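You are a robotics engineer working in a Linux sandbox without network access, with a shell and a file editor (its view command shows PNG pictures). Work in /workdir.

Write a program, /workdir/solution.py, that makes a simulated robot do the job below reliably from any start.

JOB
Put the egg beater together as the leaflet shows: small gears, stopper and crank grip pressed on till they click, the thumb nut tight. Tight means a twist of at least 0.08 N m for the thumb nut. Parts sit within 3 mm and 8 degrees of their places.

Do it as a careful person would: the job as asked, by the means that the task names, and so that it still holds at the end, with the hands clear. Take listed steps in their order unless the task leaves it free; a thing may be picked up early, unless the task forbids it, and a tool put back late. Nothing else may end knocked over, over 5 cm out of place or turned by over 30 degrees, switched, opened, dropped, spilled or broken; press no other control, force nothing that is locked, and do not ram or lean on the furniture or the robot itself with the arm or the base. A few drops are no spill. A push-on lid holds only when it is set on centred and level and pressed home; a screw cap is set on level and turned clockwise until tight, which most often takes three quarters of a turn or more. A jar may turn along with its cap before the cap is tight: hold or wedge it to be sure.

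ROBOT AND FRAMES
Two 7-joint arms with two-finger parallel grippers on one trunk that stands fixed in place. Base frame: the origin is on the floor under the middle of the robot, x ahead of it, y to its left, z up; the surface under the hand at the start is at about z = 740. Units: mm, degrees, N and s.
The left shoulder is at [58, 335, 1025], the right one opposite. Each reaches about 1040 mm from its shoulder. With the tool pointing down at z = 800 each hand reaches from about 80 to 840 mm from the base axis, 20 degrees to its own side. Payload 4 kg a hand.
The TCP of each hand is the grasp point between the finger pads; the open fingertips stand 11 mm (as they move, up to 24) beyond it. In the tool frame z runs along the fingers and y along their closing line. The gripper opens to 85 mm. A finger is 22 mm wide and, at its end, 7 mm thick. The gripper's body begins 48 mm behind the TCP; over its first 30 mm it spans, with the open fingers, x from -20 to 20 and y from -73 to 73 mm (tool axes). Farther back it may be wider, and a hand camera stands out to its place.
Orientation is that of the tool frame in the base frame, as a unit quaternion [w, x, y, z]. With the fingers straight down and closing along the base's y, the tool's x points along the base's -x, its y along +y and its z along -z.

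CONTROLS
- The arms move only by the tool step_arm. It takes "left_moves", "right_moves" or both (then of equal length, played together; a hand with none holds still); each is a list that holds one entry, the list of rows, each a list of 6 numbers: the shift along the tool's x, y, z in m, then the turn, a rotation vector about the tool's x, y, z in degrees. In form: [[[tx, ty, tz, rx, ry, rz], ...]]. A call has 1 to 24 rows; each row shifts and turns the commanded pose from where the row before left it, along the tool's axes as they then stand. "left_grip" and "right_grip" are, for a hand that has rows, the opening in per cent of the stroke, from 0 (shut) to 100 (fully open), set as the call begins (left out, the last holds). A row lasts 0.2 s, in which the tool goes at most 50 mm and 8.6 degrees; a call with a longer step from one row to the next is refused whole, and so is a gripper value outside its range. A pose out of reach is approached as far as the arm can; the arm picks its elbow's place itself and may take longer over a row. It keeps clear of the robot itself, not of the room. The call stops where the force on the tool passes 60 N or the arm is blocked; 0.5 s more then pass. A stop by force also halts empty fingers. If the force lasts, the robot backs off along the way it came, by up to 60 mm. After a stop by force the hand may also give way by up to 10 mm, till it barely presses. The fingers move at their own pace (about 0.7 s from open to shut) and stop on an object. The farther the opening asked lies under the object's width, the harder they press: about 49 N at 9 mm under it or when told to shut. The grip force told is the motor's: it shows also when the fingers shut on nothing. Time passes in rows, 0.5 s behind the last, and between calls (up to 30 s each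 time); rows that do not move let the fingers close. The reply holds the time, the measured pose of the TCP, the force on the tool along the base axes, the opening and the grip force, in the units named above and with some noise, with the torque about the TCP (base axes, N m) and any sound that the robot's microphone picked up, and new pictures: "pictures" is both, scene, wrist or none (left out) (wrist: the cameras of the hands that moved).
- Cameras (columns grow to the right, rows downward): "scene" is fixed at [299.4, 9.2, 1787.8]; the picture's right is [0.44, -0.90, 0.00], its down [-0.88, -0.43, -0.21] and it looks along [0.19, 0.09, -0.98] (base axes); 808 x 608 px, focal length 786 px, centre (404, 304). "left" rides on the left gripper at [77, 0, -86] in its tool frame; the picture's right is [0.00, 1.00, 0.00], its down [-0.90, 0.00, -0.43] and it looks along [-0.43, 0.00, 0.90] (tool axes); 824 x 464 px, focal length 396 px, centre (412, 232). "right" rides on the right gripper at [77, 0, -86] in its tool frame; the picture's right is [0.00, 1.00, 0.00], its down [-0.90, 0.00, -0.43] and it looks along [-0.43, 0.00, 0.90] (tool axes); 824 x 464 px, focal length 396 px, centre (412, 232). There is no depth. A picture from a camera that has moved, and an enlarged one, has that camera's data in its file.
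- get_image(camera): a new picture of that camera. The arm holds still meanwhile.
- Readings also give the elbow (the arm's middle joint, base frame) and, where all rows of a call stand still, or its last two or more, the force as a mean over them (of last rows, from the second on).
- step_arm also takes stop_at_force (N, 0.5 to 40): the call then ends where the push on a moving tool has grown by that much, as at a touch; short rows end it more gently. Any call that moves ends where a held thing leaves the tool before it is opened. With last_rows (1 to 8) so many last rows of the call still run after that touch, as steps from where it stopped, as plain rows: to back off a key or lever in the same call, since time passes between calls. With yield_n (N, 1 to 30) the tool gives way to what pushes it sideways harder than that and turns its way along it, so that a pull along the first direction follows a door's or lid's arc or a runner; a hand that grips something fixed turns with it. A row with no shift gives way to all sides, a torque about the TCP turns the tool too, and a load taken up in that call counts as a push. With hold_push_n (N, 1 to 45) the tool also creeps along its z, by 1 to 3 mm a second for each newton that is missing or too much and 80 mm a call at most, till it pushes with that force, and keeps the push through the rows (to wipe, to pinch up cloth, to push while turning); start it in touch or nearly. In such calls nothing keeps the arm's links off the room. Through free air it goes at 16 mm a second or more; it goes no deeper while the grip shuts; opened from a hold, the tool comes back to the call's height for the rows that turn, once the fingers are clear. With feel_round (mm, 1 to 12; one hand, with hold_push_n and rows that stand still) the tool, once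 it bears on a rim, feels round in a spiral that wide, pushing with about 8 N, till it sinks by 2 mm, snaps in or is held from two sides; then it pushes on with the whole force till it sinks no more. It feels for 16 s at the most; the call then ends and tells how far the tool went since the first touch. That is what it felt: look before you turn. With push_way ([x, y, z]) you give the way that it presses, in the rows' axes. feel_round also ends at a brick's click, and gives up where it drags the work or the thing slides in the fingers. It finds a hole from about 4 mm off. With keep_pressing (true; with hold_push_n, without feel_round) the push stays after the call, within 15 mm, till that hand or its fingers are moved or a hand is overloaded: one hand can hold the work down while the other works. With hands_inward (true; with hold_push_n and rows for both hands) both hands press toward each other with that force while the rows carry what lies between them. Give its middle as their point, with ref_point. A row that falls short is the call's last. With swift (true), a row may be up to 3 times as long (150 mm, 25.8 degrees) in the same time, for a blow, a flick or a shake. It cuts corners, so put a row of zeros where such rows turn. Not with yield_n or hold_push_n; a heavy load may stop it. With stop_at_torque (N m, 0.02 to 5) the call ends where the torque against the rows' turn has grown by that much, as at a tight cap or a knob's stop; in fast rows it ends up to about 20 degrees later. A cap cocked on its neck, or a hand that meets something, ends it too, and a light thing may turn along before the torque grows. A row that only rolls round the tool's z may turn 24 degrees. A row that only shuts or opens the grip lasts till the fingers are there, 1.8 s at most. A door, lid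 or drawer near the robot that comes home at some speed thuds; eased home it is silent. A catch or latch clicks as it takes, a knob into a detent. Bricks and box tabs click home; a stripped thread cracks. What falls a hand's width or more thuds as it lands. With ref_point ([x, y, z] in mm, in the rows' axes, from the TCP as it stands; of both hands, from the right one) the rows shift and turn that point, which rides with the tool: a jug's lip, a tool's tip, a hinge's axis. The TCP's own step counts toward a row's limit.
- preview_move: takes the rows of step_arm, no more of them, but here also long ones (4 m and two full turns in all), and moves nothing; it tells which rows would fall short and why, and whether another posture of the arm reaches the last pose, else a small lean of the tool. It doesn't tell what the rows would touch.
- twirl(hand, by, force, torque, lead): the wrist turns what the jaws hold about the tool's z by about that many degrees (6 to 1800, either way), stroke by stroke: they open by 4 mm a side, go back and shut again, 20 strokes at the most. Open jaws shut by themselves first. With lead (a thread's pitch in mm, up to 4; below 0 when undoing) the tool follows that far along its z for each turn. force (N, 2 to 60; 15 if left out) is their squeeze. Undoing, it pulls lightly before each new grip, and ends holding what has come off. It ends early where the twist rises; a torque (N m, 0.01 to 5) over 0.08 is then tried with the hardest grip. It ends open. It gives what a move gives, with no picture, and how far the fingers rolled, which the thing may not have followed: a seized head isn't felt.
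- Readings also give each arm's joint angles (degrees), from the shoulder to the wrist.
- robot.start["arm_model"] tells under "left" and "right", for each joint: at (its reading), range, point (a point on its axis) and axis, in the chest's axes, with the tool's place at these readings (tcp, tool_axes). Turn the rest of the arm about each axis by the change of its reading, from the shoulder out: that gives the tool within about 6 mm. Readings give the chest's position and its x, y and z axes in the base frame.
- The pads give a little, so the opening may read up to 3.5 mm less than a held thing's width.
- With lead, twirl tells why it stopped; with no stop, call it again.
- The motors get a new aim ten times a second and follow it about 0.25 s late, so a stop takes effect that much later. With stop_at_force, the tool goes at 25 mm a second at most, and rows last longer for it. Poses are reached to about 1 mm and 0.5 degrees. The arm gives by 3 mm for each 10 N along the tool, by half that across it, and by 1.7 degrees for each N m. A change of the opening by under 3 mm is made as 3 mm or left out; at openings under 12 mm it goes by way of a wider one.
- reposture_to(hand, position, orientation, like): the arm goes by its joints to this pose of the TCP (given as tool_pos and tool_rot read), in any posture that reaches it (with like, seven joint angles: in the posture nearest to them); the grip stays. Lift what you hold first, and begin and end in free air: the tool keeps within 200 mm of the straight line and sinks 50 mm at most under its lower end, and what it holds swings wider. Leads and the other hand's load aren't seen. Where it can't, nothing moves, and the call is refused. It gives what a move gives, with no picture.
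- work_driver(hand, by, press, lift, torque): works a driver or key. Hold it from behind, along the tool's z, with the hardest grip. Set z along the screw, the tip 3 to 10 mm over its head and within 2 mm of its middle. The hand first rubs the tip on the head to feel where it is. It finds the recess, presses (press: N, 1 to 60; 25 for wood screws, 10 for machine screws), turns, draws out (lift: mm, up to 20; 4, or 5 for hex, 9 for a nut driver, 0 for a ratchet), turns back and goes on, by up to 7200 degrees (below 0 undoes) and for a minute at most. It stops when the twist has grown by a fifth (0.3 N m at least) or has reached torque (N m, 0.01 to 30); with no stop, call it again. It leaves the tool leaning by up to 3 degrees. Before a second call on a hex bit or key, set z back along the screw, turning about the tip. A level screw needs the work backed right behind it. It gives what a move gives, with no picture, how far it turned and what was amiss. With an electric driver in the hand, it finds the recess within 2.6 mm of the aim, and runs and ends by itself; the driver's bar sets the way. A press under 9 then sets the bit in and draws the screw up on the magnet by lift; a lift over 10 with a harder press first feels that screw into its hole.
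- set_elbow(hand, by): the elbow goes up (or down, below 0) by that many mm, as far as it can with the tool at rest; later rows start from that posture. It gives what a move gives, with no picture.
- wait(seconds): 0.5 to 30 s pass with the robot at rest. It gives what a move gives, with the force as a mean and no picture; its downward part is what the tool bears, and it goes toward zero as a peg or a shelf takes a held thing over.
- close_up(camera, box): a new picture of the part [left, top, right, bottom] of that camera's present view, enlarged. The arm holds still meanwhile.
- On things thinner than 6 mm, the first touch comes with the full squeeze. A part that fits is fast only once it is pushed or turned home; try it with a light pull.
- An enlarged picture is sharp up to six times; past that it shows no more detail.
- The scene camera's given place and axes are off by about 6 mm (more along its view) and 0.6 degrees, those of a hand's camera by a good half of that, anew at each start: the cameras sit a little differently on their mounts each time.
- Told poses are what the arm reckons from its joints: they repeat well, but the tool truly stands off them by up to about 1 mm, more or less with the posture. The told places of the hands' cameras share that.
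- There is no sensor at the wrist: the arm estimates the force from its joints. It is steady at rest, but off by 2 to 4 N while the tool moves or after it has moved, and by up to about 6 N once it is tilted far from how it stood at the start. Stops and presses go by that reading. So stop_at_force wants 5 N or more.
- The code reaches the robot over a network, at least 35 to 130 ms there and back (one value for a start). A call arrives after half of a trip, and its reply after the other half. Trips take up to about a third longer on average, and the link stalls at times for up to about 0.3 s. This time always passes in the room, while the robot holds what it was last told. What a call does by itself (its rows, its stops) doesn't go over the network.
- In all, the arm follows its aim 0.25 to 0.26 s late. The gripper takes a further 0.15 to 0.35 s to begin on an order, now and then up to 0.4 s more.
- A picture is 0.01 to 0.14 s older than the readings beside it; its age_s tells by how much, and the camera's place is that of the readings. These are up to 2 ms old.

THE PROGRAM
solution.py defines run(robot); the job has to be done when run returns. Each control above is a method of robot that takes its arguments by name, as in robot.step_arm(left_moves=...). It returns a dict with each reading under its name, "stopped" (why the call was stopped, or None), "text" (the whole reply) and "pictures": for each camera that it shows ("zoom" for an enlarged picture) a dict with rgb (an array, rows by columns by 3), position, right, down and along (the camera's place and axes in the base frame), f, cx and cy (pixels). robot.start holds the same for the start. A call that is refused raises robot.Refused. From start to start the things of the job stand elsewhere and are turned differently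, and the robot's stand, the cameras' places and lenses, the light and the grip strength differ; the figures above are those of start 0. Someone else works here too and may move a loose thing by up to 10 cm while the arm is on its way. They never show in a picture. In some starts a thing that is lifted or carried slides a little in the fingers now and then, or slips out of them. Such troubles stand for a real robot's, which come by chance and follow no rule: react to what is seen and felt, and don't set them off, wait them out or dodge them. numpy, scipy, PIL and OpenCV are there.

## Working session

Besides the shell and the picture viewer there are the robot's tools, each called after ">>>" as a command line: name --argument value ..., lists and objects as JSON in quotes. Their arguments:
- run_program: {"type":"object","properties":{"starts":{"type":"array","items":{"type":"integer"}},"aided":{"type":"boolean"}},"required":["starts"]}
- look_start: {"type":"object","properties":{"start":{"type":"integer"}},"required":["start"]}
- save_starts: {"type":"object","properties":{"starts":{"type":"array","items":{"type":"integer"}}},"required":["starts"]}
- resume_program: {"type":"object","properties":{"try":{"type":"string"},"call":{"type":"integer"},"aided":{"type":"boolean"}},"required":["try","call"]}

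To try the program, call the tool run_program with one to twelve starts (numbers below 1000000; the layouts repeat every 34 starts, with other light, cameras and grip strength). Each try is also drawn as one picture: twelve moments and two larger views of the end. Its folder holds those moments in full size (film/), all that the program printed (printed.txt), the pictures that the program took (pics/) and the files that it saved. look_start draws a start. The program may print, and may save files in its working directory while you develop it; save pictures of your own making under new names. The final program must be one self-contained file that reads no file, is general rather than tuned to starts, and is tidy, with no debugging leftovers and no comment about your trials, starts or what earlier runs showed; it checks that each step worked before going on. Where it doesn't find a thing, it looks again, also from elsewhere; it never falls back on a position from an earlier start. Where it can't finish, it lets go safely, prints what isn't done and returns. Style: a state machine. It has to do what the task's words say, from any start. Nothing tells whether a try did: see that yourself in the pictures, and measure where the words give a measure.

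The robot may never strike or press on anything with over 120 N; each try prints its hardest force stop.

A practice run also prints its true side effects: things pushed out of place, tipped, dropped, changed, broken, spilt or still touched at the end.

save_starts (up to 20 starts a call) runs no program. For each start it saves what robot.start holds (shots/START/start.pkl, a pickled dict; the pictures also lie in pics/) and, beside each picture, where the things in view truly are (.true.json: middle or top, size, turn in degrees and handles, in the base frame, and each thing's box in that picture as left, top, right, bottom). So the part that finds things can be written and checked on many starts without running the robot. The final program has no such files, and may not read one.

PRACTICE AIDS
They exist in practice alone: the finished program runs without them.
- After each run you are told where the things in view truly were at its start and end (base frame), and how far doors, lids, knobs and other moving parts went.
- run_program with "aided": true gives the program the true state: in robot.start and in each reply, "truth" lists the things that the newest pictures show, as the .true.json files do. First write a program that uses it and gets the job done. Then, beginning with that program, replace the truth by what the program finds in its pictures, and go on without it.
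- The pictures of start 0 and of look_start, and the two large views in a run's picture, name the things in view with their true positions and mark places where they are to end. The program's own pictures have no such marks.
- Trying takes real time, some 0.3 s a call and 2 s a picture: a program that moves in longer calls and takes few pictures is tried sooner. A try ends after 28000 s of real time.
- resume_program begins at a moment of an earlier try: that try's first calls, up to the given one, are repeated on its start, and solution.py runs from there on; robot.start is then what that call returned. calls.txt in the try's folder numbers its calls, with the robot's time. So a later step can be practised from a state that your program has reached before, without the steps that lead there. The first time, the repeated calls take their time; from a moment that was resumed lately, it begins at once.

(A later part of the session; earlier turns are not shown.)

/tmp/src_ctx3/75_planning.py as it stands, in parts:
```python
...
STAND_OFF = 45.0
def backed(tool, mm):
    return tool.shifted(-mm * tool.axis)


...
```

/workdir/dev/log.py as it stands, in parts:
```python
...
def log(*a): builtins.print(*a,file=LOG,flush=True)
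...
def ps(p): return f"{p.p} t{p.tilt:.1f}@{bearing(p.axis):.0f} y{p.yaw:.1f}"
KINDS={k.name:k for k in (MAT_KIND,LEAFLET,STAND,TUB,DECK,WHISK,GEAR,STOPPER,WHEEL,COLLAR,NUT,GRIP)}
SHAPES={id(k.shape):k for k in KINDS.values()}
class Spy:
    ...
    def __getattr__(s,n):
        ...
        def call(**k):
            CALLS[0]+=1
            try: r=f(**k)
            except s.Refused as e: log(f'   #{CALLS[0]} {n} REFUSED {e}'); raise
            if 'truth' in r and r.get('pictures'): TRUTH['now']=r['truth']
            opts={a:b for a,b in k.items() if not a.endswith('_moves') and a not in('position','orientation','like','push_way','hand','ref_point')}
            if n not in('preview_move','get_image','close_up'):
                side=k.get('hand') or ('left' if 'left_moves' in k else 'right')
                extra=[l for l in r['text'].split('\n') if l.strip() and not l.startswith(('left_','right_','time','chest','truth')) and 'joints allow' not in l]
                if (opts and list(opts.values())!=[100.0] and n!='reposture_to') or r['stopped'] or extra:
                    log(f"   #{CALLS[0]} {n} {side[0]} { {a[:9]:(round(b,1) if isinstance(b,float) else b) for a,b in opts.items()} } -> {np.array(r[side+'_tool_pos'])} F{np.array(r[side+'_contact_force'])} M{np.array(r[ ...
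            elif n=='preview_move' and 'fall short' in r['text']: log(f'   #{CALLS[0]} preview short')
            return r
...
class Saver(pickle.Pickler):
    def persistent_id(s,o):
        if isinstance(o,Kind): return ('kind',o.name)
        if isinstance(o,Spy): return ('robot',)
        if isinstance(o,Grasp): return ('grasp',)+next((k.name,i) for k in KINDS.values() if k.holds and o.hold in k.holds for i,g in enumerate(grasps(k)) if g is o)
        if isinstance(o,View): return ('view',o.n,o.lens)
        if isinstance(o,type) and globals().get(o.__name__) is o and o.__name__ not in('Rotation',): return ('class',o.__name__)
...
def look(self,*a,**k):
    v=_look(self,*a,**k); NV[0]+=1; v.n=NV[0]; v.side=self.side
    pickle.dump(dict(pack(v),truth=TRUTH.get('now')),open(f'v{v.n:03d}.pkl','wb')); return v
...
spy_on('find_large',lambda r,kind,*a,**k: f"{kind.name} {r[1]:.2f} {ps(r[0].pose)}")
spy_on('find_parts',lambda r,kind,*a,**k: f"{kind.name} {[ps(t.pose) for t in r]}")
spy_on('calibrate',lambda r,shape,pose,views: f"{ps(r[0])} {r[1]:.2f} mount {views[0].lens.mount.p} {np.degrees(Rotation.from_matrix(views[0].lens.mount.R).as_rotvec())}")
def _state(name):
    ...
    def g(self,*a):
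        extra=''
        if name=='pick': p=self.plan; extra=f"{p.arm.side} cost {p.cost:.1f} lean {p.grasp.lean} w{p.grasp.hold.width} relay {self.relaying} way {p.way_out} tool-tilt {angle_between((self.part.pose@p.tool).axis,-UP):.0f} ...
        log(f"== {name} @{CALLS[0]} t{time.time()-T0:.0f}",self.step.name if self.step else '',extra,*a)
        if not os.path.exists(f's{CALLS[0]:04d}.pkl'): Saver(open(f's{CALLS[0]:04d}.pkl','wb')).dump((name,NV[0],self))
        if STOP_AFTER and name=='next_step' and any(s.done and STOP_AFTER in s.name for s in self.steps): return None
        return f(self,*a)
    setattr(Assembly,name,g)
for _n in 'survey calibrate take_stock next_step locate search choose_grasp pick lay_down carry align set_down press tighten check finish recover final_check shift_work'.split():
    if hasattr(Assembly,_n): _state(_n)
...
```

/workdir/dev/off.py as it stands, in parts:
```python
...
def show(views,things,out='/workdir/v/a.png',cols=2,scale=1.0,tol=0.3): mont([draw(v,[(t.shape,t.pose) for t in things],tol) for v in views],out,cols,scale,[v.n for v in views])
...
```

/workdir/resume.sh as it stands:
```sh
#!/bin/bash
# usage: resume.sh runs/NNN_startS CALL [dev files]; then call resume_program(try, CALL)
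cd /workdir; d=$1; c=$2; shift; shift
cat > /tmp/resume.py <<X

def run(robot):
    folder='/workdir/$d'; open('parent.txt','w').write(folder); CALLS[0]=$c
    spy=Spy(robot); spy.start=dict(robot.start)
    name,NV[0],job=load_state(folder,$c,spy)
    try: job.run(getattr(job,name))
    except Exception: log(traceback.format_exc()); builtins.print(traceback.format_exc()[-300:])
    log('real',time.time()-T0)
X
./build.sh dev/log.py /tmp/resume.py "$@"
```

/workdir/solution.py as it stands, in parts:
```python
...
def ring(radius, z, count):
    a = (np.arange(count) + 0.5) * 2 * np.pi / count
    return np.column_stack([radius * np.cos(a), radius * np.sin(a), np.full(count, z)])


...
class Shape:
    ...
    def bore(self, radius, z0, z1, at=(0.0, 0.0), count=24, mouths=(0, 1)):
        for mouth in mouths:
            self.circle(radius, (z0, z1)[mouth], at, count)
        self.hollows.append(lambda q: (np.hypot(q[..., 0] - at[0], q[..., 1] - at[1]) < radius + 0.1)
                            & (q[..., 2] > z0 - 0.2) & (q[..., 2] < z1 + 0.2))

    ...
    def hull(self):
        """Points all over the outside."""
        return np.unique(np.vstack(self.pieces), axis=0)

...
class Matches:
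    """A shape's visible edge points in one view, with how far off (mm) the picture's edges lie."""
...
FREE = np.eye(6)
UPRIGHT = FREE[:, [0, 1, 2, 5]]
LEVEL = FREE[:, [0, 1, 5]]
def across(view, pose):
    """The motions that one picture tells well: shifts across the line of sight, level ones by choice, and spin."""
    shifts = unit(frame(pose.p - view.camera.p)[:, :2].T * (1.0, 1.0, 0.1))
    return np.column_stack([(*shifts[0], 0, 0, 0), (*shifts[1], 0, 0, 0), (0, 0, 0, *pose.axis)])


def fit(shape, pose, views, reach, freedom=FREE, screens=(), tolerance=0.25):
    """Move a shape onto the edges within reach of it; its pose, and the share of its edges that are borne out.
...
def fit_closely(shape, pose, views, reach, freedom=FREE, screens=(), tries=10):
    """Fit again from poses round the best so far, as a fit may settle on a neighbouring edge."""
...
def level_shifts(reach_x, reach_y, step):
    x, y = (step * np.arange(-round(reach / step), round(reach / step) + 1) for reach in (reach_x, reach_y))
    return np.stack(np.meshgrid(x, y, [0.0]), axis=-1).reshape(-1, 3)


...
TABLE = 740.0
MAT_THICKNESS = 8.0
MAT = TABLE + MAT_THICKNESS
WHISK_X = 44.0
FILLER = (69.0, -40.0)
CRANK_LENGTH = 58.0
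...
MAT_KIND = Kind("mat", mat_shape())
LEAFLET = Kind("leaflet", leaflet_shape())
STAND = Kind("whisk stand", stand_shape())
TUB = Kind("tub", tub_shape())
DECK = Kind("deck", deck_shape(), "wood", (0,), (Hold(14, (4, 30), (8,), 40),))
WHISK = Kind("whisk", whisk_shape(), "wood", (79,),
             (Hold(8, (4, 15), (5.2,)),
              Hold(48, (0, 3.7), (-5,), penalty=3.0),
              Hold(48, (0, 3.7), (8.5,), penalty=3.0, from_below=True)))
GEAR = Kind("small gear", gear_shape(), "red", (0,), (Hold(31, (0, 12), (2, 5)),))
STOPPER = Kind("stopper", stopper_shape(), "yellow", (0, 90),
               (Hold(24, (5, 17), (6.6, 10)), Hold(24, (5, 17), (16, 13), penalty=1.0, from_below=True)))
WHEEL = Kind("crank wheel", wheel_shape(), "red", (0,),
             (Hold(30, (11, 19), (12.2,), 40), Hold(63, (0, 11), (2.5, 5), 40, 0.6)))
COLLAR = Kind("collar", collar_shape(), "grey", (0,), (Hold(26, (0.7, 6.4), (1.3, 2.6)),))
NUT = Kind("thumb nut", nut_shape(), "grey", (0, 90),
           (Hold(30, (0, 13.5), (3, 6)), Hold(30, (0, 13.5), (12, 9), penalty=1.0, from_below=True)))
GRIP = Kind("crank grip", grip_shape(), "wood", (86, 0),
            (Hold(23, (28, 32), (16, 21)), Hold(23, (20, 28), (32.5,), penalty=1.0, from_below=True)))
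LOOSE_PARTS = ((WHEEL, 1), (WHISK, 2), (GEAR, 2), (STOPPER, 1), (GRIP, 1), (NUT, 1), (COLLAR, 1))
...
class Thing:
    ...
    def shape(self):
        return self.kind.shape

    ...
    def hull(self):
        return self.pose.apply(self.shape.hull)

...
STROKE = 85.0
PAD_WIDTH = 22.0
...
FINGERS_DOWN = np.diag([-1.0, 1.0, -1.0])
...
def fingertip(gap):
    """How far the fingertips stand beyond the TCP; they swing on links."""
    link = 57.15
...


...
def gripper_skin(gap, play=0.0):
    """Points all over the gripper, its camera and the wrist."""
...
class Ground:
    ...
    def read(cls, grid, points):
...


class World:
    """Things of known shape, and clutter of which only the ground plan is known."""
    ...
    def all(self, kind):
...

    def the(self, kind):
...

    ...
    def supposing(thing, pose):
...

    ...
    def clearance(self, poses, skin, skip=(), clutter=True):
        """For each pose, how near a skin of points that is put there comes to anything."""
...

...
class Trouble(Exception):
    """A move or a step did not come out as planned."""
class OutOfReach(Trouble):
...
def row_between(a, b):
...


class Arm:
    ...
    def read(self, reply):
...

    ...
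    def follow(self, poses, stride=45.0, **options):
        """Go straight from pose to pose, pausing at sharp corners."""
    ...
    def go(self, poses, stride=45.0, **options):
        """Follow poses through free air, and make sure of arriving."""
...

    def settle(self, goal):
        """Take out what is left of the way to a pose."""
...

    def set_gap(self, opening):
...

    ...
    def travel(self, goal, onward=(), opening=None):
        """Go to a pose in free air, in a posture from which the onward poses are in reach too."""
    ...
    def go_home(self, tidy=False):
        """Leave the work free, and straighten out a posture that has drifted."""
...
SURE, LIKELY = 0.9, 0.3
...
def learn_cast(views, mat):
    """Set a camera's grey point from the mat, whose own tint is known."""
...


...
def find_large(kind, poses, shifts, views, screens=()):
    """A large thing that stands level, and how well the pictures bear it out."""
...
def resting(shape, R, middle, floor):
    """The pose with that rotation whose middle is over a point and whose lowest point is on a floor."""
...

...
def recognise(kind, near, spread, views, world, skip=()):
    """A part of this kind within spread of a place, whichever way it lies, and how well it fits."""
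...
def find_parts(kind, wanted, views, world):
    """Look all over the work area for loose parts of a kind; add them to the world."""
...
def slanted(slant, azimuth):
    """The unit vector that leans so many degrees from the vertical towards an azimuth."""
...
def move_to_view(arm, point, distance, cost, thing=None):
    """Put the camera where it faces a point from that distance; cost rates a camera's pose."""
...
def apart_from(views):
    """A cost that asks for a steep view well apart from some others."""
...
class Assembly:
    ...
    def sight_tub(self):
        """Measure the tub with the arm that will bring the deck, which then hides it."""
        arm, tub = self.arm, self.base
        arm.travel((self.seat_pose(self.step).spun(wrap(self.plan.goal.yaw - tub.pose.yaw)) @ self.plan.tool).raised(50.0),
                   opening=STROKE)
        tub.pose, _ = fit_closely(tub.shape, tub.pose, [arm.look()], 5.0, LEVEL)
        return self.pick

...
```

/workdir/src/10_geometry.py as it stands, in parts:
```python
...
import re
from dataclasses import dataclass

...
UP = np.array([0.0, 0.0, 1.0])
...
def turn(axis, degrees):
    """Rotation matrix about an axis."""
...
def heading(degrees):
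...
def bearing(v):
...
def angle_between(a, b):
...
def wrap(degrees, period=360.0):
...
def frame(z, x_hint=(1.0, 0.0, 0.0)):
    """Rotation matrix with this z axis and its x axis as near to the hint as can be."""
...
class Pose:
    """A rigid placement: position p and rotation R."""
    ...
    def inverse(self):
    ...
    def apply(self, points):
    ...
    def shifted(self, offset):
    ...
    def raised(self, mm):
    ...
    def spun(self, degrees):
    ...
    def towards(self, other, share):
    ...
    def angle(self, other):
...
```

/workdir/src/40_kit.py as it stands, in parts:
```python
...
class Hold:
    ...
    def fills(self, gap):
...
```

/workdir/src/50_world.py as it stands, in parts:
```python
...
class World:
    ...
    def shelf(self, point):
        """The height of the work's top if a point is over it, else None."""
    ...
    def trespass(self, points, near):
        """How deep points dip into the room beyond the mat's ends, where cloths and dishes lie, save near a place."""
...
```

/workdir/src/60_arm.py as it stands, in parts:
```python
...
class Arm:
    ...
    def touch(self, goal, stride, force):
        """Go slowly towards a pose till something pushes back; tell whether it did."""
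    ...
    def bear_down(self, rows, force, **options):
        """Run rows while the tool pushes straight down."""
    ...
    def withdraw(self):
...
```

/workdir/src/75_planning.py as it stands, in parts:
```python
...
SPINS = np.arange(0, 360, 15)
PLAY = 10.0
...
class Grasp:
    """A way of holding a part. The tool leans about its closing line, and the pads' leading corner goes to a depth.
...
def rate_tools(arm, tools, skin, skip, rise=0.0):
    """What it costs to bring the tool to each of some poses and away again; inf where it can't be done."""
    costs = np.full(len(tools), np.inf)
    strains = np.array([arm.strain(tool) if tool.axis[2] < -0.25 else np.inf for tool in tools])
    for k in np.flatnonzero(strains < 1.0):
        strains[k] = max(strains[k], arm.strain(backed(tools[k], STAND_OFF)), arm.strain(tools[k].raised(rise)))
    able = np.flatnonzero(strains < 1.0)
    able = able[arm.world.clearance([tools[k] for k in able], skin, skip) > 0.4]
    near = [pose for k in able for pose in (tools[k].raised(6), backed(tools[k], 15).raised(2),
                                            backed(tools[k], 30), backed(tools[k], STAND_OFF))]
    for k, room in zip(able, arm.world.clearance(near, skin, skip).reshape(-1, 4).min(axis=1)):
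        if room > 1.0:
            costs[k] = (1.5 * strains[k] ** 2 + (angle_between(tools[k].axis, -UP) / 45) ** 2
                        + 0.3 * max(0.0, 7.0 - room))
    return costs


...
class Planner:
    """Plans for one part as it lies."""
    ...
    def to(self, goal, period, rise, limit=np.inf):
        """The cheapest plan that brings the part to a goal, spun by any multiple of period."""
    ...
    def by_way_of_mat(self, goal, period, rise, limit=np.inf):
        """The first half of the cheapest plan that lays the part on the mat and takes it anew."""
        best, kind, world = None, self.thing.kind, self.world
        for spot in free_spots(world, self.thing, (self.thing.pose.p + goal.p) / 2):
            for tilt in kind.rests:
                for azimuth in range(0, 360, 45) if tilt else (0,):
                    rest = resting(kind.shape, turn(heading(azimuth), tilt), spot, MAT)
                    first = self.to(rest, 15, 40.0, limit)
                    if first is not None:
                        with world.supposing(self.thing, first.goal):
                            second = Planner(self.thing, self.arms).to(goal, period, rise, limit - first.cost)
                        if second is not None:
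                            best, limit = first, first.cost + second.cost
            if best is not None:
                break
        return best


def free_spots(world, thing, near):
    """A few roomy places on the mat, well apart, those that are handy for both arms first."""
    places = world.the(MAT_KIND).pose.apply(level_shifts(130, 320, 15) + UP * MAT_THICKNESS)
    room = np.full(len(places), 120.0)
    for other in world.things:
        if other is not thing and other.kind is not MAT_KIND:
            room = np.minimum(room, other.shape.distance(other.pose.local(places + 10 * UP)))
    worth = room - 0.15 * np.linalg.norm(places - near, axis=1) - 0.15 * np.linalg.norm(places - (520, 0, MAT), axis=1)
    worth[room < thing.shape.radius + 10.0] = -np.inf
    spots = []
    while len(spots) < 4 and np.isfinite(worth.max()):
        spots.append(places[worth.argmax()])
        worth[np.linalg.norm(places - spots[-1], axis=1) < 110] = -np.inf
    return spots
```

```bash
cd /workdir && cat > src/72_lookout.py <<'E'


# ---------------------------------------------------------------------------
# Keeping the world up to date with the hands' cameras
# ---------------------------------------------------------------------------

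class Lookout:
    FIRST_LOOKS = ((570, 150), (570, -120), (420, 0), (680, 0))
    SWEEP = ((-120, 170), (-20, 370), (140, 150))
    SWEEP_OFFSETS = ((0, 0), (90, -90), (-70, 80), (60, 110))
    SWEEP_DISTANCE = 420.0
    CALIBRATION_LOOKS = ((0, 0, -90, 300), (30, 180, -90, 240), (30, 90, -30, 220), (0, 0, 0, 260),
                         (30, 180, 60, 220), (30, 270, -150, 260), (15, 0, -120, 200))

    def __init__(self, world, arms):
        self.world, self.arms = world, arms
        self.views = []
        self.sweeps = 0

    def arms_for(self, point):
        """The arms, the one on the point's side first."""
        return sorted(self.arms, key=lambda arm: np.linalg.norm(arm.shoulder - point))

    def look_down(self, arm, point):
        move_to_view(arm, point, self.SWEEP_DISTANCE, overhead)
        self.views.append(arm.look())

    def find_mat(self):
        for x, y in self.FIRST_LOOKS:
            self.look_down(self.arms[0], np.array([x, y, MAT]))
            if len(self.views) > 1:
                poses = [Pose((520, -30, TABLE)).spun(a) for a in range(-10, 11, 2)]
                mat, merit = find_large(MAT_KIND, poses, level_shifts(180, 240, 8), self.views)
                if merit > LIKELY:
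                    self.world.things.append(mat)
                    return
        raise Trouble("the mat is not to be seen")

    def sweep(self):
        """Look down on all of the work area, each time from other places."""
        mat = self.world.the(MAT_KIND)
        ahead, aside = self.SWEEP_OFFSETS[self.sweeps % len(self.SWEEP_OFFSETS)]
        self.sweeps += 1
        for arm in self.arms:
            for x, y in self.SWEEP:
                with contextlib.suppress(OutOfReach):
                    self.look_down(arm, mat.pose.apply((x + ahead, (y + aside) * arm.outward, MAT_THICKNESS)))
            own = [view for view in self.views if view.lens is arm.lens]
            if own:
                learn_cast(own, mat)

    def find_anew(self, kind, poses, shifts, least=PLAIN):
        """Search the pictures for a large thing; what was known of it stands if it doesn't show."""
        found, merit = find_large(kind, poses, shifts, self.views)
        if merit > least and self.world.the(kind):
            self.world.the(kind).pose = found.pose
        elif merit > least:
            self.world.things.append(found)

    def find_furnishings(self):
        """Find the large things that are not built in, and the mat anew now that its ends have been seen."""
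        mat = self.world.the(MAT_KIND)
        self.find_anew(MAT_KIND, [mat.pose], level_shifts(16, 160, 4), LIKELY)
        self.find_anew(LEAFLET, [(mat.pose @ Pose((240, 0, 0))).spun(a) for a in range(-14, 15, 2)],
                       level_shifts(56, 220, 7), LIKELY)
        for kind, height in ((STAND, MAT_THICKNESS), (DECK, MAT_THICKNESS + 11.0), (TUB, MAT_THICKNESS)):
            if not any(thing.built_in for thing in self.world.all(kind)):
                self.find_anew(kind, [mat.pose.raised(height).spun(a) for a in range(0, 180, 6)],
                               level_shifts(240, 400, 8))

    def survey(self):
        """Take the first look at the table."""
        self.world.things, self.views = [], []
        self.find_mat()
        for _ in self.SWEEP_OFFSETS:
            self.sweep()
            self.find_furnishings()
            if all(self.world.the(kind) for kind in (LEAFLET, STAND, DECK, TUB)):
                return
        if not (self.world.the(TUB) and (self.world.the(DECK) or self.world.the(STAND))):
            raise Trouble("the tub or the deck is not to be seen")

    def look_afresh(self):
        """Sweep the table again, and forget where the loose parts were."""
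        self.views = []
        self.sweep()
        self.world.things = [thing for thing in self.world.things if thing.built_in or not thing.kind.holds]

    def calibrate(self, arm):
        """Learn how the arm's camera sits, from the deck or the stand."""
        targets = self.world.all(DECK) + self.world.all(STAND)
        for target in sorted(targets, key=lambda thing: np.linalg.norm(thing.pose.p - arm.shoulder)):
            views = []
            for slant, azimuth, roll, distance in self.CALIBRATION_LOOKS:
                with contextlib.suppress(OutOfReach):
                    move_to_view(arm, target.middle, distance, towards(slanted(slant, azimuth), roll), target)
                    views.append(arm.look())
            if len(views) > 4:
                pose, merit = calibrate(target.shape, target.pose, views)
                if merit > 0.7:
                    target.pose = pose
                    return
                arm.lens.mount = Pose()
        raise Trouble(f"the {arm.side} camera could not be calibrated")

    def missing(self):
        """The kinds of loose part that are not all known, and how many of each."""
        counts = [(kind, count - len(self.world.all(kind))) for kind, count in LOOSE_PARTS]
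        return [(kind, count) for kind, count in counts if count > 0]

    def take_stock(self):
        """Find all loose parts; look closely at doubtful ones, and again from elsewhere for missing ones."""
        phantoms = []
        self.find_furnishings()
        for sweep in range(len(self.SWEEP_OFFSETS) - 1):
            if sweep:
                self.sweep()
            doubtful = []
            for kind, count in self.missing():
                found = find_parts(kind, count, self.views, self.world, [p for p in phantoms if p.kind is kind])
                self.world.things += [thing for thing, _ in found]
                doubtful += [thing for thing, merit in found if merit < 0.8]
            for thing in doubtful:
                if not self.inspect(thing, 15.0):
                    self.world.things.remove(thing)
                    phantoms.append(thing)
            if not self.missing():
                return

    def views_round(self, thing, spread=None, distance=175.0):
        """Pictures of a thing from two sides; with a spread, enlarged to that much round it."""
        views, point, size = [], thing.middle, thing.shape.radius
        for arm in self.arms_for(point):
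            with contextlib.suppress(OutOfReach):
                while len(views) < 2:
                    move_to_view(arm, point, distance + size, apart_from(views), thing)
                    views.append(arm.look() if spread is None else arm.look(point, size + spread))
        if not views:
            raise OutOfReach(f"no camera can be brought to the {thing.kind.name}")
        return views

    def inspect(self, thing, spread):
        """Find out just how a loose part lies; tell whether it is there."""
        views = self.views_round(thing, spread)
        if thing.kind is DECK:
            pose, merit = fit_closely(thing.shape, thing.pose, views, 6.0, UPRIGHT, tries=3)
            if merit > 0.75:
                thing.pose = pose
                return True
        found, merit = recognise(thing.kind, thing.middle, spread, views, self.world, (thing,))
        if merit > PLAIN:
            thing.pose = found.pose
        return merit > PLAIN
E
python3 - <<'E'
def sub(path, old, new, count=1):
    path='/workdir/'+path
    s=open(path).read(); assert old in s, (path, old[:60]); open(path,'w').write(s.replace(old,new,count))
sub('src/75_planning.py','''    near = [pose for k in able for pose in (tools[k].raised(6), backed(tools[k], 15).raised(2),
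                                            backed(tools[k], 30), backed(tools[k], STAND_OFF))]
    for k, room in zip(able, arm.world.clearance(near, skin, skip).reshape(-1, 4).min(axis=1)):
        if room > 1.0:
            costs[k] = (1.5 * strains[k] ** 2 + (angle_between(tools[k].axis, -UP) / 45) ** 2
                        + 0.3 * max(0.0, 7.0 - room))
    return costs
''','''    way_in = ((0, 6), (15, 2), (30, 0), (STAND_OFF, 0), (STAND_OFF, 30))
    near = [backed(tools[k], back).raised(up) for k in able for back, up in way_in]
    for k, room in zip(able, arm.world.clearance(near, skin, skip).reshape(-1, len(way_in)).min(axis=1)):
        if room > 1.0:
            costs[k] = (1.5 * strains[k] ** 2 + (angle_between(tools[k].axis, -UP) / 45) ** 2
                        + 0.3 * max(0.0, 7.0 - room) + 0.1 * arm.world.trespass(tools[k].apply(skin), tools[k].p))
    return costs
''')
sub('src/75_planning.py','''        for spot in free_spots(world, self.thing, (self.thing.pose.p + goal.p) / 2):
            for tilt in kind.rests:
                for azimuth in range(0, 360, 45) if tilt else (0,):
                    rest = resting(kind.shape, turn(heading(azimuth), tilt), spot, MAT)
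                    first = self.to(rest, 15, 40.0, limit)
                    if first is not None:
                        with world.supposing(self.thing, first.goal):
                            second = Planner(self.thing, self.arms).to(goal, period, rise, limit - first.cost)
                        if second is not None:
                            best, limit = first, first.cost + second.cost
            if best is not None:
                break
        return best


def free_spots(world, thing, near):''','''        for spot in free_spots(world, self.thing, (self.thing.pose.p + goal.p) / 2, kind.shape.radius + 10.0):
            for rest in rests_at(kind, spot):
                first = self.to(rest, 15, 40.0, limit)
                if first is not None:
                    with world.supposing(self.thing, first.goal):
                        second = Planner(self.thing, self.arms).to(goal, period, rise, limit - first.cost)
                    if second is not None:
                        best, limit = first, first.cost + second.cost
            if best is not None:
                break
        return best


def rests_at(kind, spot):
    """The ways that a part may be laid on a spot of the mat, but for its spin."""
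    return [resting(kind.shape, turn(heading(azimuth), tilt), spot, MAT)
            for tilt in kind.rests for azimuth in (range(0, 360, 45) if tilt else (0,))]


def free_spots(world, thing, near, least_room):''')
sub('src/75_planning.py','worth[room < thing.shape.radius + 10.0]','worth[room < least_room]')
s=open('/workdir/src/75_planning.py').read()
s+='''

def plan_laying_down(arm, grasp):
    """Where on the mat a held part is best laid: in a way that it rests, or failing that as it hangs."""
    world, load = arm.world, arm.load
    spots = free_spots(world, load, arm.tool.p, 0.6 * load.shape.radius)
    if not spots:
        raise Trouble("there is no room on the mat")
    for spot in spots:
        rests = [rest.spun(spin) for rest in rests_at(load.kind, spot) for spin in SPINS]
        costs = rate_tools(arm, [rest @ load.pose.inverse() for rest in rests], grasp.skin, (), 40.0)
        costs[world.clearance([rest.raised(4.0) for rest in rests], load.shape.hull) < 3.5] = np.inf
        if np.isfinite(costs.min()):
            return rests[int(costs.argmin())]
    return resting(load.shape, (arm.tool @ load.pose).R, spots[0], MAT)


def plan_presses(arms, part):
    """Arms and tool poses whose shut fingertips meet the middle of a part's top, the best first."""
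    top, options = part.pose.apply(UP * part.shape.hull[:, 2].max()), []
    for lean, arm in itertools.product(range(-30, 31, 10), arms):
        R = turn((0, 1, 0), lean) @ FINGERS_DOWN
        tip = (-np.sign(lean) * PAD_WIDTH / 2, 0.0, fingertip(0.0))
        tools = [Pose(top).spun(spin) @ Pose(-R @ tip, R) for spin in SPINS]
        costs = rate_tools(arm, tools, gripper_skin(0), (part,), 25.0)
        options += [(cost + abs(lean) / 10 + tool.angle(arm.tool) / 180 + tool.distance(arm.tool) / 600, arm, tool)
                    for cost, tool in zip(costs, tools) if np.isfinite(cost)]
    return [option[1:] for option in sorted(options, key=lambda option: option[0])]


def plan_strokes(arms, nut, stroke):
    """Arms and grasps from which the nut can be turned clockwise by a stroke, the best first."""
    options, count = [], 1 + stroke // (SPINS[1] - SPINS[0])
    for lean, arm in itertools.product(range(-30, 31, 10), arms):
        grasp = Grasp(NUT, NUT.holds[0], lean, 3.0, False)
        tools = [Pose(nut.pose.p) @ tool for tool in grasp.tools]
        costs = rate_tools(arm, tools, grasp.skin, (nut,), 10.0)
        for k, tool in enumerate(tools):
            cost = np.take(costs, k - np.arange(count), mode="wrap").max()
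            if np.isfinite(cost):
                options.append((cost + abs(lean) / 10 + tool.angle(arm.tool) / 900, arm, grasp.tools[k]))
    return [option[1:] for option in sorted(options, key=lambda option: option[0])]
'''
open('/workdir/src/75_planning.py','w').write(s)
E
cat > src/80_steps.py <<'E'


# ---------------------------------------------------------------------------
# The leaflet's steps
# ---------------------------------------------------------------------------

@dataclass(eq=False)
class Step:
    """A part and its seat, which is a point of the part that an earlier step has put on.

    Heights count from the seat: the part first passes its host at entry, must find its way in at mouth, and comes
    to rest at rest. It is spun against the deck by spin and any multiple of period, and is loose sideways by play.
    """
    name: str
    kind: Kind
    host: "Step" = None
    seat: tuple = (0, 0, 0)
    entry: float = 0.0
    mouth: float = 0.0
    rest: float = 0.0
    play: float = 0.0
    spin: float = 0.0
    period: int = 15
    fastening: str = ""

    part: Thing = None
    done: bool = False
    fastened: bool = False
    fastenings_tried: int = 0
    setbacks: int = 0
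    grasps_tried: list = field(default_factory=list)

    @property
    def catch(self):
        """Below this height the part has found its way in."""
        return max(self.rest + 1.3, self.mouth - 2.5)


def leaflet_steps():
    tub = Step("tub", TUB, done=True)
    deck = Step("deck on the tub", DECK, tub, (0, 0, DECK_OVER_TUB), 7.0, 6.0, play=2.0, period=180)
    whisks = [Step(f"{which} whisk in its hole", WHISK, deck, (x, 0, 0), 62.0, 5.0)
              for which, x in (("first", WHISK_X), ("second", -WHISK_X))]
    gears = [Step(f"{which} small gear pressed on", GEAR, whisk, (0, 0, 4), 12.0, 12.0,
                  spin=15.0, period=30, fastening="press") for which, whisk in zip(("first", "second"), whisks)]
    stopper = Step("stopper pressed in", STOPPER, deck, (*FILLER, -5), 5.0, 5.0, fastening="press")
    wheel = Step("crank wheel on the post", WHEEL, deck, (0, 0, 4), 37.7, 27.7, period=360)
    collar = Step("collar on the post", COLLAR, deck, (0, 0, 23.4), 18.3, 8.3)
    nut = Step("thumb nut tight", NUT, deck, (0, 0, 32), 9.7, 9.7, rest=7.1, fastening="screw")
    grip = Step("crank grip pressed on", GRIP, wheel, (CRANK_LENGTH, 0, 18), 14.9, 14.9, fastening="press")
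    return [tub, deck, *whisks, *gears, stopper, wheel, collar, nut, grip]


class Work:
    """The steps, and where what they have built stands."""

    def __init__(self, world, lookout):
        self.world, self.lookout = world, lookout
        self.steps = leaflet_steps()

    @property
    def base(self):
        """The top of the work: the deck once it is on, and the tub before."""
        tub, deck = self.steps[:2]
        return deck.part if deck.done else tub.part

    def seat(self, step, like=None):
        """Where a step's part belongs; with like, spun as near to that pose as it may be."""
        seat = Pose(step.host.part.pose.apply(step.seat), self.base.pose.spun(step.spin).R)
        if like is None:
            return seat
        turned = bearing((seat.R.T @ like.R)[:, 0])
        return seat.spun(turned - wrap(turned, step.period) * bool(step.kind.shape.spin_period))

    def offset(self, step):
        """How far a step's part is beside its seat, and how far above it."""
        x, y, z = step.part.pose.p - self.seat(step).p
        return math.hypot(x, y), z

    def has_caught(self, step):
        """Whether a step's part stands upright on the way down to its seat."""
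        aside, height = self.offset(step)
        return aside < 2.4 + 1.5 * step.play and -3.0 < height < step.catch + 0.7 and step.part.pose.tilt < 7.0

    def is_home(self, step):
        steepest = min(5.0, math.degrees(2.5 / step.kind.shape.radius))
        return self.has_caught(step) and self.offset(step)[1] < 2.2 and step.part.pose.tilt < steepest

    def build_in(self, step):
        pose = step.part.pose
        step.part.pose = Pose((*pose.p[:2], self.seat(step).p[2]), frame(UP, pose.R[:, 0]))
        step.done = step.part.built_in = step.host.part.built_in = True

    def screens(self, but, also=None):
        things = [step.part for step in self.steps[1:] if step.done] + [also]
        return [(thing.shape, thing.pose) for thing in things if thing not in (but, None)]

    def move(self, pose, rider=None):
        """Take it that the base is at a pose, with all that is built and a part that sits on it."""
        change = pose @ self.base.pose.inverse()
        for thing in [step.part for step in self.steps if step.done] + [rider] * (rider is not None):
            thing.pose = change @ thing.pose

    def track(self, views, rider=None, held=None):
        """Follow the deck as it is nudged about; tell whether the pictures show it."""
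        deck, height = self.base, MAT + DECK_OVER_TUB
        if deck.kind is not DECK:
            return True
        start, screens = deck.pose.raised(height - deck.pose.p[2]), self.screens(deck, rider or held)
        pose, merit = fit_closely(deck.shape, start, views, 5.0, UPRIGHT, screens, 4)
        if abs(pose.p[2] - height) > 2.0:
            pose, merit = fit_closely(deck.shape, start, views, 5.0, LEVEL, screens, 4)
        if merit > PLAIN:
            self.move(pose, rider)
        return merit > PLAIN

    def find(self, rider=None):
        """Look for the deck from farther off, as it has been moved."""
        deck = self.base
        if deck.kind is DECK:
            views = self.lookout.views_round(deck, distance=230.0)
            poses = [deck.pose.spun(a) for a in range(-60, 61, 3)]
            plate, merit = find_large(PLATE, poses, level_shifts(130, 130, 6), views)
            if merit > PLAIN:
                self.move(plate.pose, rider)
            if not self.track(views, rider):
                raise Trouble("the deck is not to be seen level on the tub")
E
sed -i 's/^from dataclasses import dataclass$/from dataclasses import dataclass, field/' src/10_geometry.py
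cat > src/90_assembly.py <<'E'


# ---------------------------------------------------------------------------
# The state machine
# ---------------------------------------------------------------------------

class Assembly:
    """Each state is a method that returns the next one; trouble in any of them leads to recover."""

    HOVER = 9.0
    MOST_SETBACKS = 6
    PROBES = np.vstack([np.zeros(3), ring(1.0, 0.0, 6), np.zeros(3), ring(2.0, 0.0, 12)])
    PRESS_FORCES = (25.0, 45.0)
    TURN = 120
    STEADYING_FORCE = 10.0

    def __init__(self, robot):
        self.robot = robot
        self.world = World()
        self.arms = [Arm(robot, side, self.world) for side in ("left", "right")]
        self.arms[0].partner, self.arms[1].partner = self.arms[::-1]
        self.lookout = Lookout(self.world, self.arms)
        self.work = Work(self.world, self.lookout)
        self.step = self.work.steps[1]
        self.calibrated = self.relaying = self.on_the_work = False
        self.plan = self.goal = self.trouble = None
        self.twins, self.probes, self.doubts = [], [], []

    def run(self):
        self.go_on(self.survey)

    def go_on(self, state):
        while state is not None:
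            try:
                state = state()
            except (Trouble, self.robot.Refused) as trouble:
                self.trouble = trouble
                state = self.recover

    @property
    def part(self):
        return self.step.part

    @property
    def arm(self):
        return self.plan.arm

    # Getting to know the table

    def survey(self):
        self.lookout.survey()
        return self.calibrate

    def calibrate(self):
        for arm in self.arms[::-1]:
            self.lookout.calibrate(arm)
        self.calibrated = True
        return self.take_stock

    def look_afresh(self):
        self.work.find()
        self.lookout.look_afresh()
        return self.take_stock

    def take_stock(self):
        self.lookout.take_stock()
        self.work.steps[0].part = self.world.the(TUB)
        return self.next_step

    # Fetching a part

    def next_step(self):
        self.step, self.on_the_work = next((step for step in self.work.steps if not step.done), None), False
        if self.step is None:
            return self.look_it_over
        seat = self.work.seat(self.step)
        loose = [thing for thing in self.world.all(self.step.kind) if not thing.built_in]
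        if not loose:
            raise Trouble(f"no loose {self.step.kind.name} is to be seen")
        self.step.part, *self.twins = sorted(loose, key=lambda thing: thing.pose.distance(seat))
        return self.locate

    def locate(self):
        if not (self.lookout.inspect(self.part, 8.0) or self.lookout.inspect(self.part, 35.0)):
            raise Trouble(f"the {self.part.kind.name} is not where it was")
        return self.judge if self.work.has_caught(self.step) else self.choose_grasp

    def choose_grasp(self):
        step, planner = self.step, Planner(self.part, self.arms, self.step.grasps_tried)
        self.part.pose, self.on_the_work = planner.pose, False
        seat, rise = self.work.seat(step), step.entry + self.HOVER
        direct, relay = planner.to(seat, step.period, rise), None
        if direct is None or (direct.cost > 7.0 and not self.relaying):
            relay = planner.by_way_of_mat(seat, step.period, rise, np.inf if direct is None else direct.cost - 1.0)
        if direct is None and relay is None:
            if not self.twins:
                raise Trouble(f"the {step.kind.name} cannot be taken as it lies")
            step.part = self.twins.pop(0)
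            return self.locate
        self.plan, self.relaying = relay or direct, relay is not None
        return self.sight_tub if step.kind is DECK and not self.relaying else self.pick

    def sight_tub(self):
        """Measure the tub with the arm that will bring the deck, which then hides it."""
        arm, tub = self.arm, self.work.base
        arm.travel((self.plan.goal @ self.plan.tool).raised(50.0), opening=STROKE)
        pose, merit = fit_closely(tub.shape, tub.pose, [arm.look()], 5.0, LEVEL)
        if merit > PLAIN:
            tub.pose = pose
        elif self.world.shelf(self.part.pose.p) is None:
            raise Trouble("the tub is not where it was")
        return self.pick

    def pick(self):
        arm, plan, part = self.arm, self.plan, self.part
        hold, tool = plan.grasp.hold, part.pose @ plan.tool
        self.step.grasps_tried.append((arm, tool))
        arm.travel(backed(tool, STAND_OFF), [tool, tool.shifted(plan.way_out * STAND_OFF)], hold.width + PLAY)
        view, screens = arm.look(part.middle, part.shape.radius + 6.0), self.world.screens(part.middle, (part,))
        pose, merit = fit_closely(part.shape, part.pose, [view], 3.0, across(view, part.pose), screens, 4)
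        if merit < 0.4:
            raise Trouble(f"the {part.kind.name} is not where it was")
        part.pose, tool = pose, pose @ plan.tool

        arm.go([backed(tool, 22.0)], 12.0)
        for _ in range(2):
            if arm.tool.distance(tool) > 1.2:
                arm.touch(tool, 3.0, 9.0)
        if arm.tool.distance(tool) > 2.5:
            raise Trouble(f"the fingers met something on their way to the {part.kind.name}")
        arm.set_gap(0.0)
        if not hold.fills(arm.gap):
            raise Trouble(f"the fingers missed the {part.kind.name}")

        held = arm.tool.inverse() @ part.pose
        arm.load = Thing(part.kind, held.shifted((0.0, -held.p[1], 0.0)))
        self.world.things.remove(part)
        arm.go([arm.tool.shifted(plan.way_out * STAND_OFF)], 10.0)
        self.probes = list(self.PROBES)
        return self.lay_down if self.relaying else self.carry

    # Handling the held part

    def require_hold(self):
        if not self.plan.grasp.hold.fills(self.arm.gap):
            raise Trouble(f"the {self.part.kind.name} has slipped out of the fingers")

    def measure_load(self):
        """See how the part sits in the fingers, in which it may slide and swivel; the picture, if it shows there."""
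        arm, part = self.arm, self.part
        self.require_hold()
        part.pose = arm.tool @ arm.load.pose
        freedom = np.column_stack([FREE[:, :3], (0, 0, 0, *arm.tool.R[:, 1]), (0, 0, 0, *part.pose.axis)])
        view = arm.look(part.middle - UP * 8.0, part.shape.radius + 14.0)
        pose, merit = fit_closely(part.shape, part.pose, [view], 2.0, freedom)
        if merit < 0.7:
            pose, merit = max((pose, merit), fit_closely(part.shape, part.pose, [view], 8.0, freedom, tries=25),
                              key=lambda result: result[1])
        if merit < 0.4:
            return None
        part.pose, arm.load.pose = pose, arm.tool.inverse() @ pose
        return view

    def height(self):
        """How far the held part is above its goal."""
        return float((self.arm.tool @ self.arm.load.pose).p[2] - self.goal.p[2])

    def lower(self, tool, height, stride):
        """Lower the held part, pushing on past light touches, till it is nearly down at a height."""
        for force in (8.0, 8.0, 12.0):
            touched = self.arm.touch(tool, stride, force)
            self.require_hold()
            if not touched or self.height() < height + 1.3:
                return

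    def let_go(self):
        arm = self.arm
        self.part.pose, arm.load = arm.tool @ arm.load.pose, None
        self.world.things.append(self.part)
        arm.set_gap(self.plan.grasp.hold.width + PLAY)
        arm.withdraw()

    def lay_down(self):
        """Lay the part on the mat, to take it anew."""
        arm, self.goal = self.arm, self.plan.goal
        tool = self.goal @ arm.load.pose.inverse()
        arm.travel(tool.raised(25.0), [tool])
        self.measure_load()
        self.lower((self.goal @ arm.load.pose.inverse()).raised(-15.0), 0.0, 2.0)
        self.let_go()
        return self.locate

    # Putting the part in its place

    def carry(self):
        arm = self.arm
        tool = self.work.seat(self.step, self.plan.goal) @ arm.load.pose.inverse()
        arm.travel(tool.raised(self.step.entry + self.HOVER), [tool])
        return self.align

    def align(self):
        """Measure the part and its seat with one camera from one place, so that the arm's errors drop out."""
        arm, step, work = self.arm, self.step, self.work
        near = self.measure_load()
        if near is None:
            raise Trouble(f"the {step.kind.name} does not show in the fingers")
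        wide = near if step.kind is DECK else arm.look()
        if not work.track([wide], held=self.part):
            self.count_setback()
            work.find()
            return self.carry
        host = step.host.part
        if host is not work.base:
            pose, merit = fit_closely(host.shape, host.pose, [near if host.kind is WHISK else wide], 2.5, LEVEL,
                                      work.screens(host, self.part), 4)
            if merit > LIKELY:
                host.pose = pose
        self.goal = work.seat(step, self.part.pose)
        tool = self.goal @ arm.load.pose.inverse()
        if self.world.clearance([tool.raised(step.catch / 2)], self.plan.grasp.skin)[0] < 0.0:
            raise Trouble(f"the {step.kind.name} has slid too far in the fingers")
        arm.settle(tool.raised(step.entry + 3.0))
        return self.set_down

    def set_down(self):
        """Lower the part; where it bears on the rim, lift it and try a little to the side."""
        arm, step = self.arm, self.step
        arm.heard_click, over = False, step.mouth + 2.5
        probes, self.probes = self.probes[:7], self.probes[7:]
        for probe in probes:
            tool = self.goal.shifted(probe * (1.3 + step.play)) @ arm.load.pose.inverse()
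            if self.height() > over + 2.0:
                self.lower(tool.raised(over), over, 3.0)
            if self.height() > over + 2.0:
                break
            arm.settle(tool.raised(over))
            self.lower(tool.raised(step.rest - 4.5), step.rest, 1.2)
            if self.height() < step.catch:
                self.let_go()
                step.fastened, self.on_the_work = arm.heard_click and step.fastening == "press", True
                return self.check
            arm.go([tool.raised(over)], 4.0)
        if not self.probes:
            raise Trouble(f"the {step.kind.name} does not go into its place")
        return self.carry

    def check(self):
        """See where the part has come to lie; look closely if it doesn't seem right."""
        step, part, work = self.step, self.part, self.work
        views = self.lookout.views_round(part)
        if not work.track(views, part):
            work.find(part)
            views = self.lookout.views_round(part)
        pose, merit = fit_closely(part.shape, part.pose, views, 3.0, FREE, work.screens(part))
        if merit > PLAIN:
            part.pose = pose
        seems_right = work.has_caught(step) if step.fastening and not step.fastened else work.is_home(step)
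        if not (merit > PLAIN and seems_right) and not self.lookout.inspect(part, 20.0):
            self.on_the_work = False
            raise Trouble(f"the {part.kind.name} is not to be seen in its place")
        return self.judge

    def judge(self):
        """Decide from where the part lies what it needs next."""
        step, work = self.step, self.work
        clicked = step.fastened and step.fastening == "press"
        if clicked or (work.is_home(step) and (step.fastened or not step.fastening)):
            work.build_in(step)
            return self.next_step
        if not (step.fastening and work.has_caught(step)):
            self.count_setback()
            return self.choose_grasp
        self.on_the_work = True
        step.fastenings_tried += 1
        if step.fastenings_tried <= 3:
            return self.press if step.fastening == "press" else self.tighten
        self.doubts.append(step.name)
        work.build_in(step)
        return self.next_step

    @staticmethod
    def reach_first(options, way):
        """Bring the first arm that can to the start of its way; way gives the poses and the opening for an option."""
        for arm, tool in options[:40:5]:
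            with contextlib.suppress(OutOfReach):
                (start, *onward), opening = way(tool)
                arm.travel(start, onward, opening)
                return arm, tool
        raise OutOfReach("no arm reaches the part on the work")

    def press(self):
        """Press the part home with shut fingertips, harder and harder, till it clicks."""
        arm, tool = self.reach_first(plan_presses(self.arms, self.part), lambda pose: ([pose.raised(25.0), pose], 0.0))
        arm.heard_click = False
        arm.go([tool.raised(6.0)], 6.0)
        arm.touch(tool.raised(-2.0), 1.5, 6.0)
        for force in self.PRESS_FORCES:
            if not arm.heard_click:
                arm.bear_down([STILL] * 12, force)
        if not arm.heard_click and self.step.fastenings_tried > 1:
            arm.follow([arm.tool.raised(-3.0)], 0.5)
        arm.follow([arm.tool.raised(45.0)], 10.0)
        self.step.fastened = arm.heard_click
        return self.check

    def tighten(self):
        """Turn the nut down in strokes, bearing on it so that the tub doesn't turn along, till it takes a twist."""
        nut, step, opening = self.part, self.step, NUT.holds[0].width + PLAY

        def tool_at(grip, turned):
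            return Pose((*self.work.seat(step).p[:2], nut.pose.p[2])).spun(-turned) @ grip

        arm, grip = self.reach_first(plan_strokes(self.arms, nut, self.TURN), lambda grip: (
            [tool_at(grip, 0).raised(30.0)] + [tool_at(grip, self.TURN * k / 2) for k in range(3)], opening))

        def stroke(start, by, pace, **options):
            """Take the nut, turn it, and tell how far that went and what twist it then bore."""
            poses = [tool_at(grip, start + by * share) for share in np.linspace(0, 1, 1 + math.ceil(by / pace))]
            arm.settle(poses[0])
            arm.set_gap(0.0)
            if not NUT.holds[0].fills(arm.gap):
                raise Trouble("the fingers missed the thumb nut")
            arm.bear_down([row_between(a, b) for a, b in zip(poses, poses[1:])] + [STILL] * 3,
                          self.STEADYING_FORCE, **options)
            went, twist = poses[0].angle(arm.tool), arm.twist
            nut.pose = nut.pose.raised(-min(THREAD_PITCH * went / 360, max(self.work.offset(step)[1], 0.0)))
            arm.set_gap(opening)
            arm.go([tool_at(grip, start + went * share) for share in np.linspace(1, 0, 2 + int(went / 8))])
            return went, twist

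        idle_twists = []
        for count in range(round((max(self.work.offset(step)[1], 0.0) / THREAD_PITCH + 2.5) * 360 / self.TURN)):
            if count % 4 == 0:
                self.work.track([arm.look()], nut)
            went, twist = stroke(0, self.TURN, 8.0, stop_at_torque=0.3)
            if went > self.TURN - 4.0:
                idle_twists.append(twist)
            elif self.work.offset(step)[1] < 2.0:
                least = 0.22 + float(np.median(idle_twists[:8] or [0.0]))
                step.fastened = all(stroke(0, 12, 1.0)[1] > least for _ in range(2))
                if step.fastened:
                    break
        arm.withdraw()
        return self.check

    # Ending, well or badly

    def count_setback(self):
        self.step.setbacks += 1
        if self.step.setbacks > self.MOST_SETBACKS:
            raise Trouble("too many tries have failed")

    def free_hands(self):
        """Lay down what is still held, and take open fingers away from everything."""
        for arm in self.arms:
            if arm.load is not None and self.plan.grasp.hold.fills(arm.gap):
                with contextlib.suppress(Trouble, self.robot.Refused):
                    self.plan.goal = plan_laying_down(arm, self.plan.grasp)
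                    self.lay_down()
            if arm.load is not None and self.plan.grasp.hold.fills(arm.gap):
                arm.touch(arm.tool.raised(TABLE - arm.tool.p[2]), 4.0, 8.0)
            arm.load = None
            if arm.tool.p[2] < MAT + 200.0:
                arm.set_gap(min(arm.gap + PLAY, STROKE))
                arm.withdraw()

    def recover(self):
        step = self.step or self.work.steps[-1]
        step.setbacks += 1
        if step.setbacks > self.MOST_SETBACKS + 2:
            return self.finish
        self.free_hands()
        self.relaying = False
        if step.setbacks > self.MOST_SETBACKS or self.step is None:
            return self.finish
        if not self.calibrated:
            return self.survey
        return self.check if self.on_the_work else self.look_afresh

    def look_it_over(self):
        """Make sure that later steps have left the earlier ones as they were."""
        work = self.work
        views = self.lookout.views_round(work.base, distance=110.0)
        if not work.track(views):
            self.doubts.append(work.steps[1].name)
        for step in work.steps[2:]:
            part = step.part
            part.pose, _ = fit(part.shape, part.pose, views, 2.0, LEVEL, work.screens(part))
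            hits = np.concatenate([Matches(view, part.shape, part.pose, 2.4, work.screens(part)).hits(0.8)
                                   for view in views])
            if not work.is_home(step) or (len(hits) > 40 and hits.mean() < LIKELY):
                self.doubts.append(step.name)
        return self.finish

    def finish(self):
        for arm in self.arms:
            with contextlib.suppress(Trouble, self.robot.Refused):
                arm.go_home()
        left = [step.name for step in self.work.steps if not step.done]
        if left:
            print(f"Not done: {'; '.join(left)}. The last trouble: {self.trouble}.")
        if self.doubts:
            print(f"Could not make sure of: {'; '.join(dict.fromkeys(self.doubts))}.")
        if not left and not self.doubts:
            print("The egg beater is put together.")


def run(robot):
    Assembly(robot).run()
E
python3 - <<'E'
def sub(path, old, new, count=1):
    path='/workdir/'+path
    s=open(path).read(); assert old in s, (path, old[:60]); open(path,'w').write(s.replace(old,new,count))
sub('dev/log.py',"'survey calibrate take_stock next_step locate search choose_grasp pick lay_down carry align set_down press tighten check finish recover final_check shift_work'","'survey calibrate look_afresh take_stock next_step locate choose_grasp sight_tub pick lay_down carry align set_down press tighten check judge finish recover look_it_over'")
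sub('dev/log.py',"        log(f\"== {name} @","        if name=='recover': extra='TROUBLE '+str(self.trouble)[:200]+' at '+' '.join(f'{f.name}:{f.lineno}' for f in traceback.extract_tb(self.trouble.__traceback__)[1:] if f.name!='g')\n        if name=='judge': extra=f'offset {np.array(self.work.offset(self.step))} tilt {self.part.pose.tilt:.1f} fastened {self.step.fastened}'\n        log(f\"== {name} @")
sub('dev/log.py',"for s in self.steps)","for s in self.work.steps)")
sub('dev/log.py',"{[ps(t.pose) for t in r]}","{[(ps(t.pose),round(m,2)) for t,m in r]}")
sub('dev/log.py',"if isinstance(o,Spy): return ('robot',)","if isinstance(o,Spy): return ('robot',)\n        if isinstance(o,BaseException): return ('class','Trouble')")
sub('dev/log.py',"STOPPER,WHEEL,COLLAR,NUT,GRIP)}","STOPPER,WHEEL,COLLAR,NUT,GRIP,PLATE)}")
sub('dev/log.py',"'TOUCH' if r['stopped']","'TOUCH' if r['stopped']")
sub('dev/log.py',"if not l.startswith('stopped in row'))[:330])","if not l.startswith('stopped in row'))[:200])")
sub('resume.sh',"job.run(getattr(job,name))","job.go_on(getattr(job,name))")
E
./build.sh dev/log.py && python3 -m pyflakes solution.py 2>&1 | head
```

```text
2415 solution.py
python3.13: No module named pyflakes
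```

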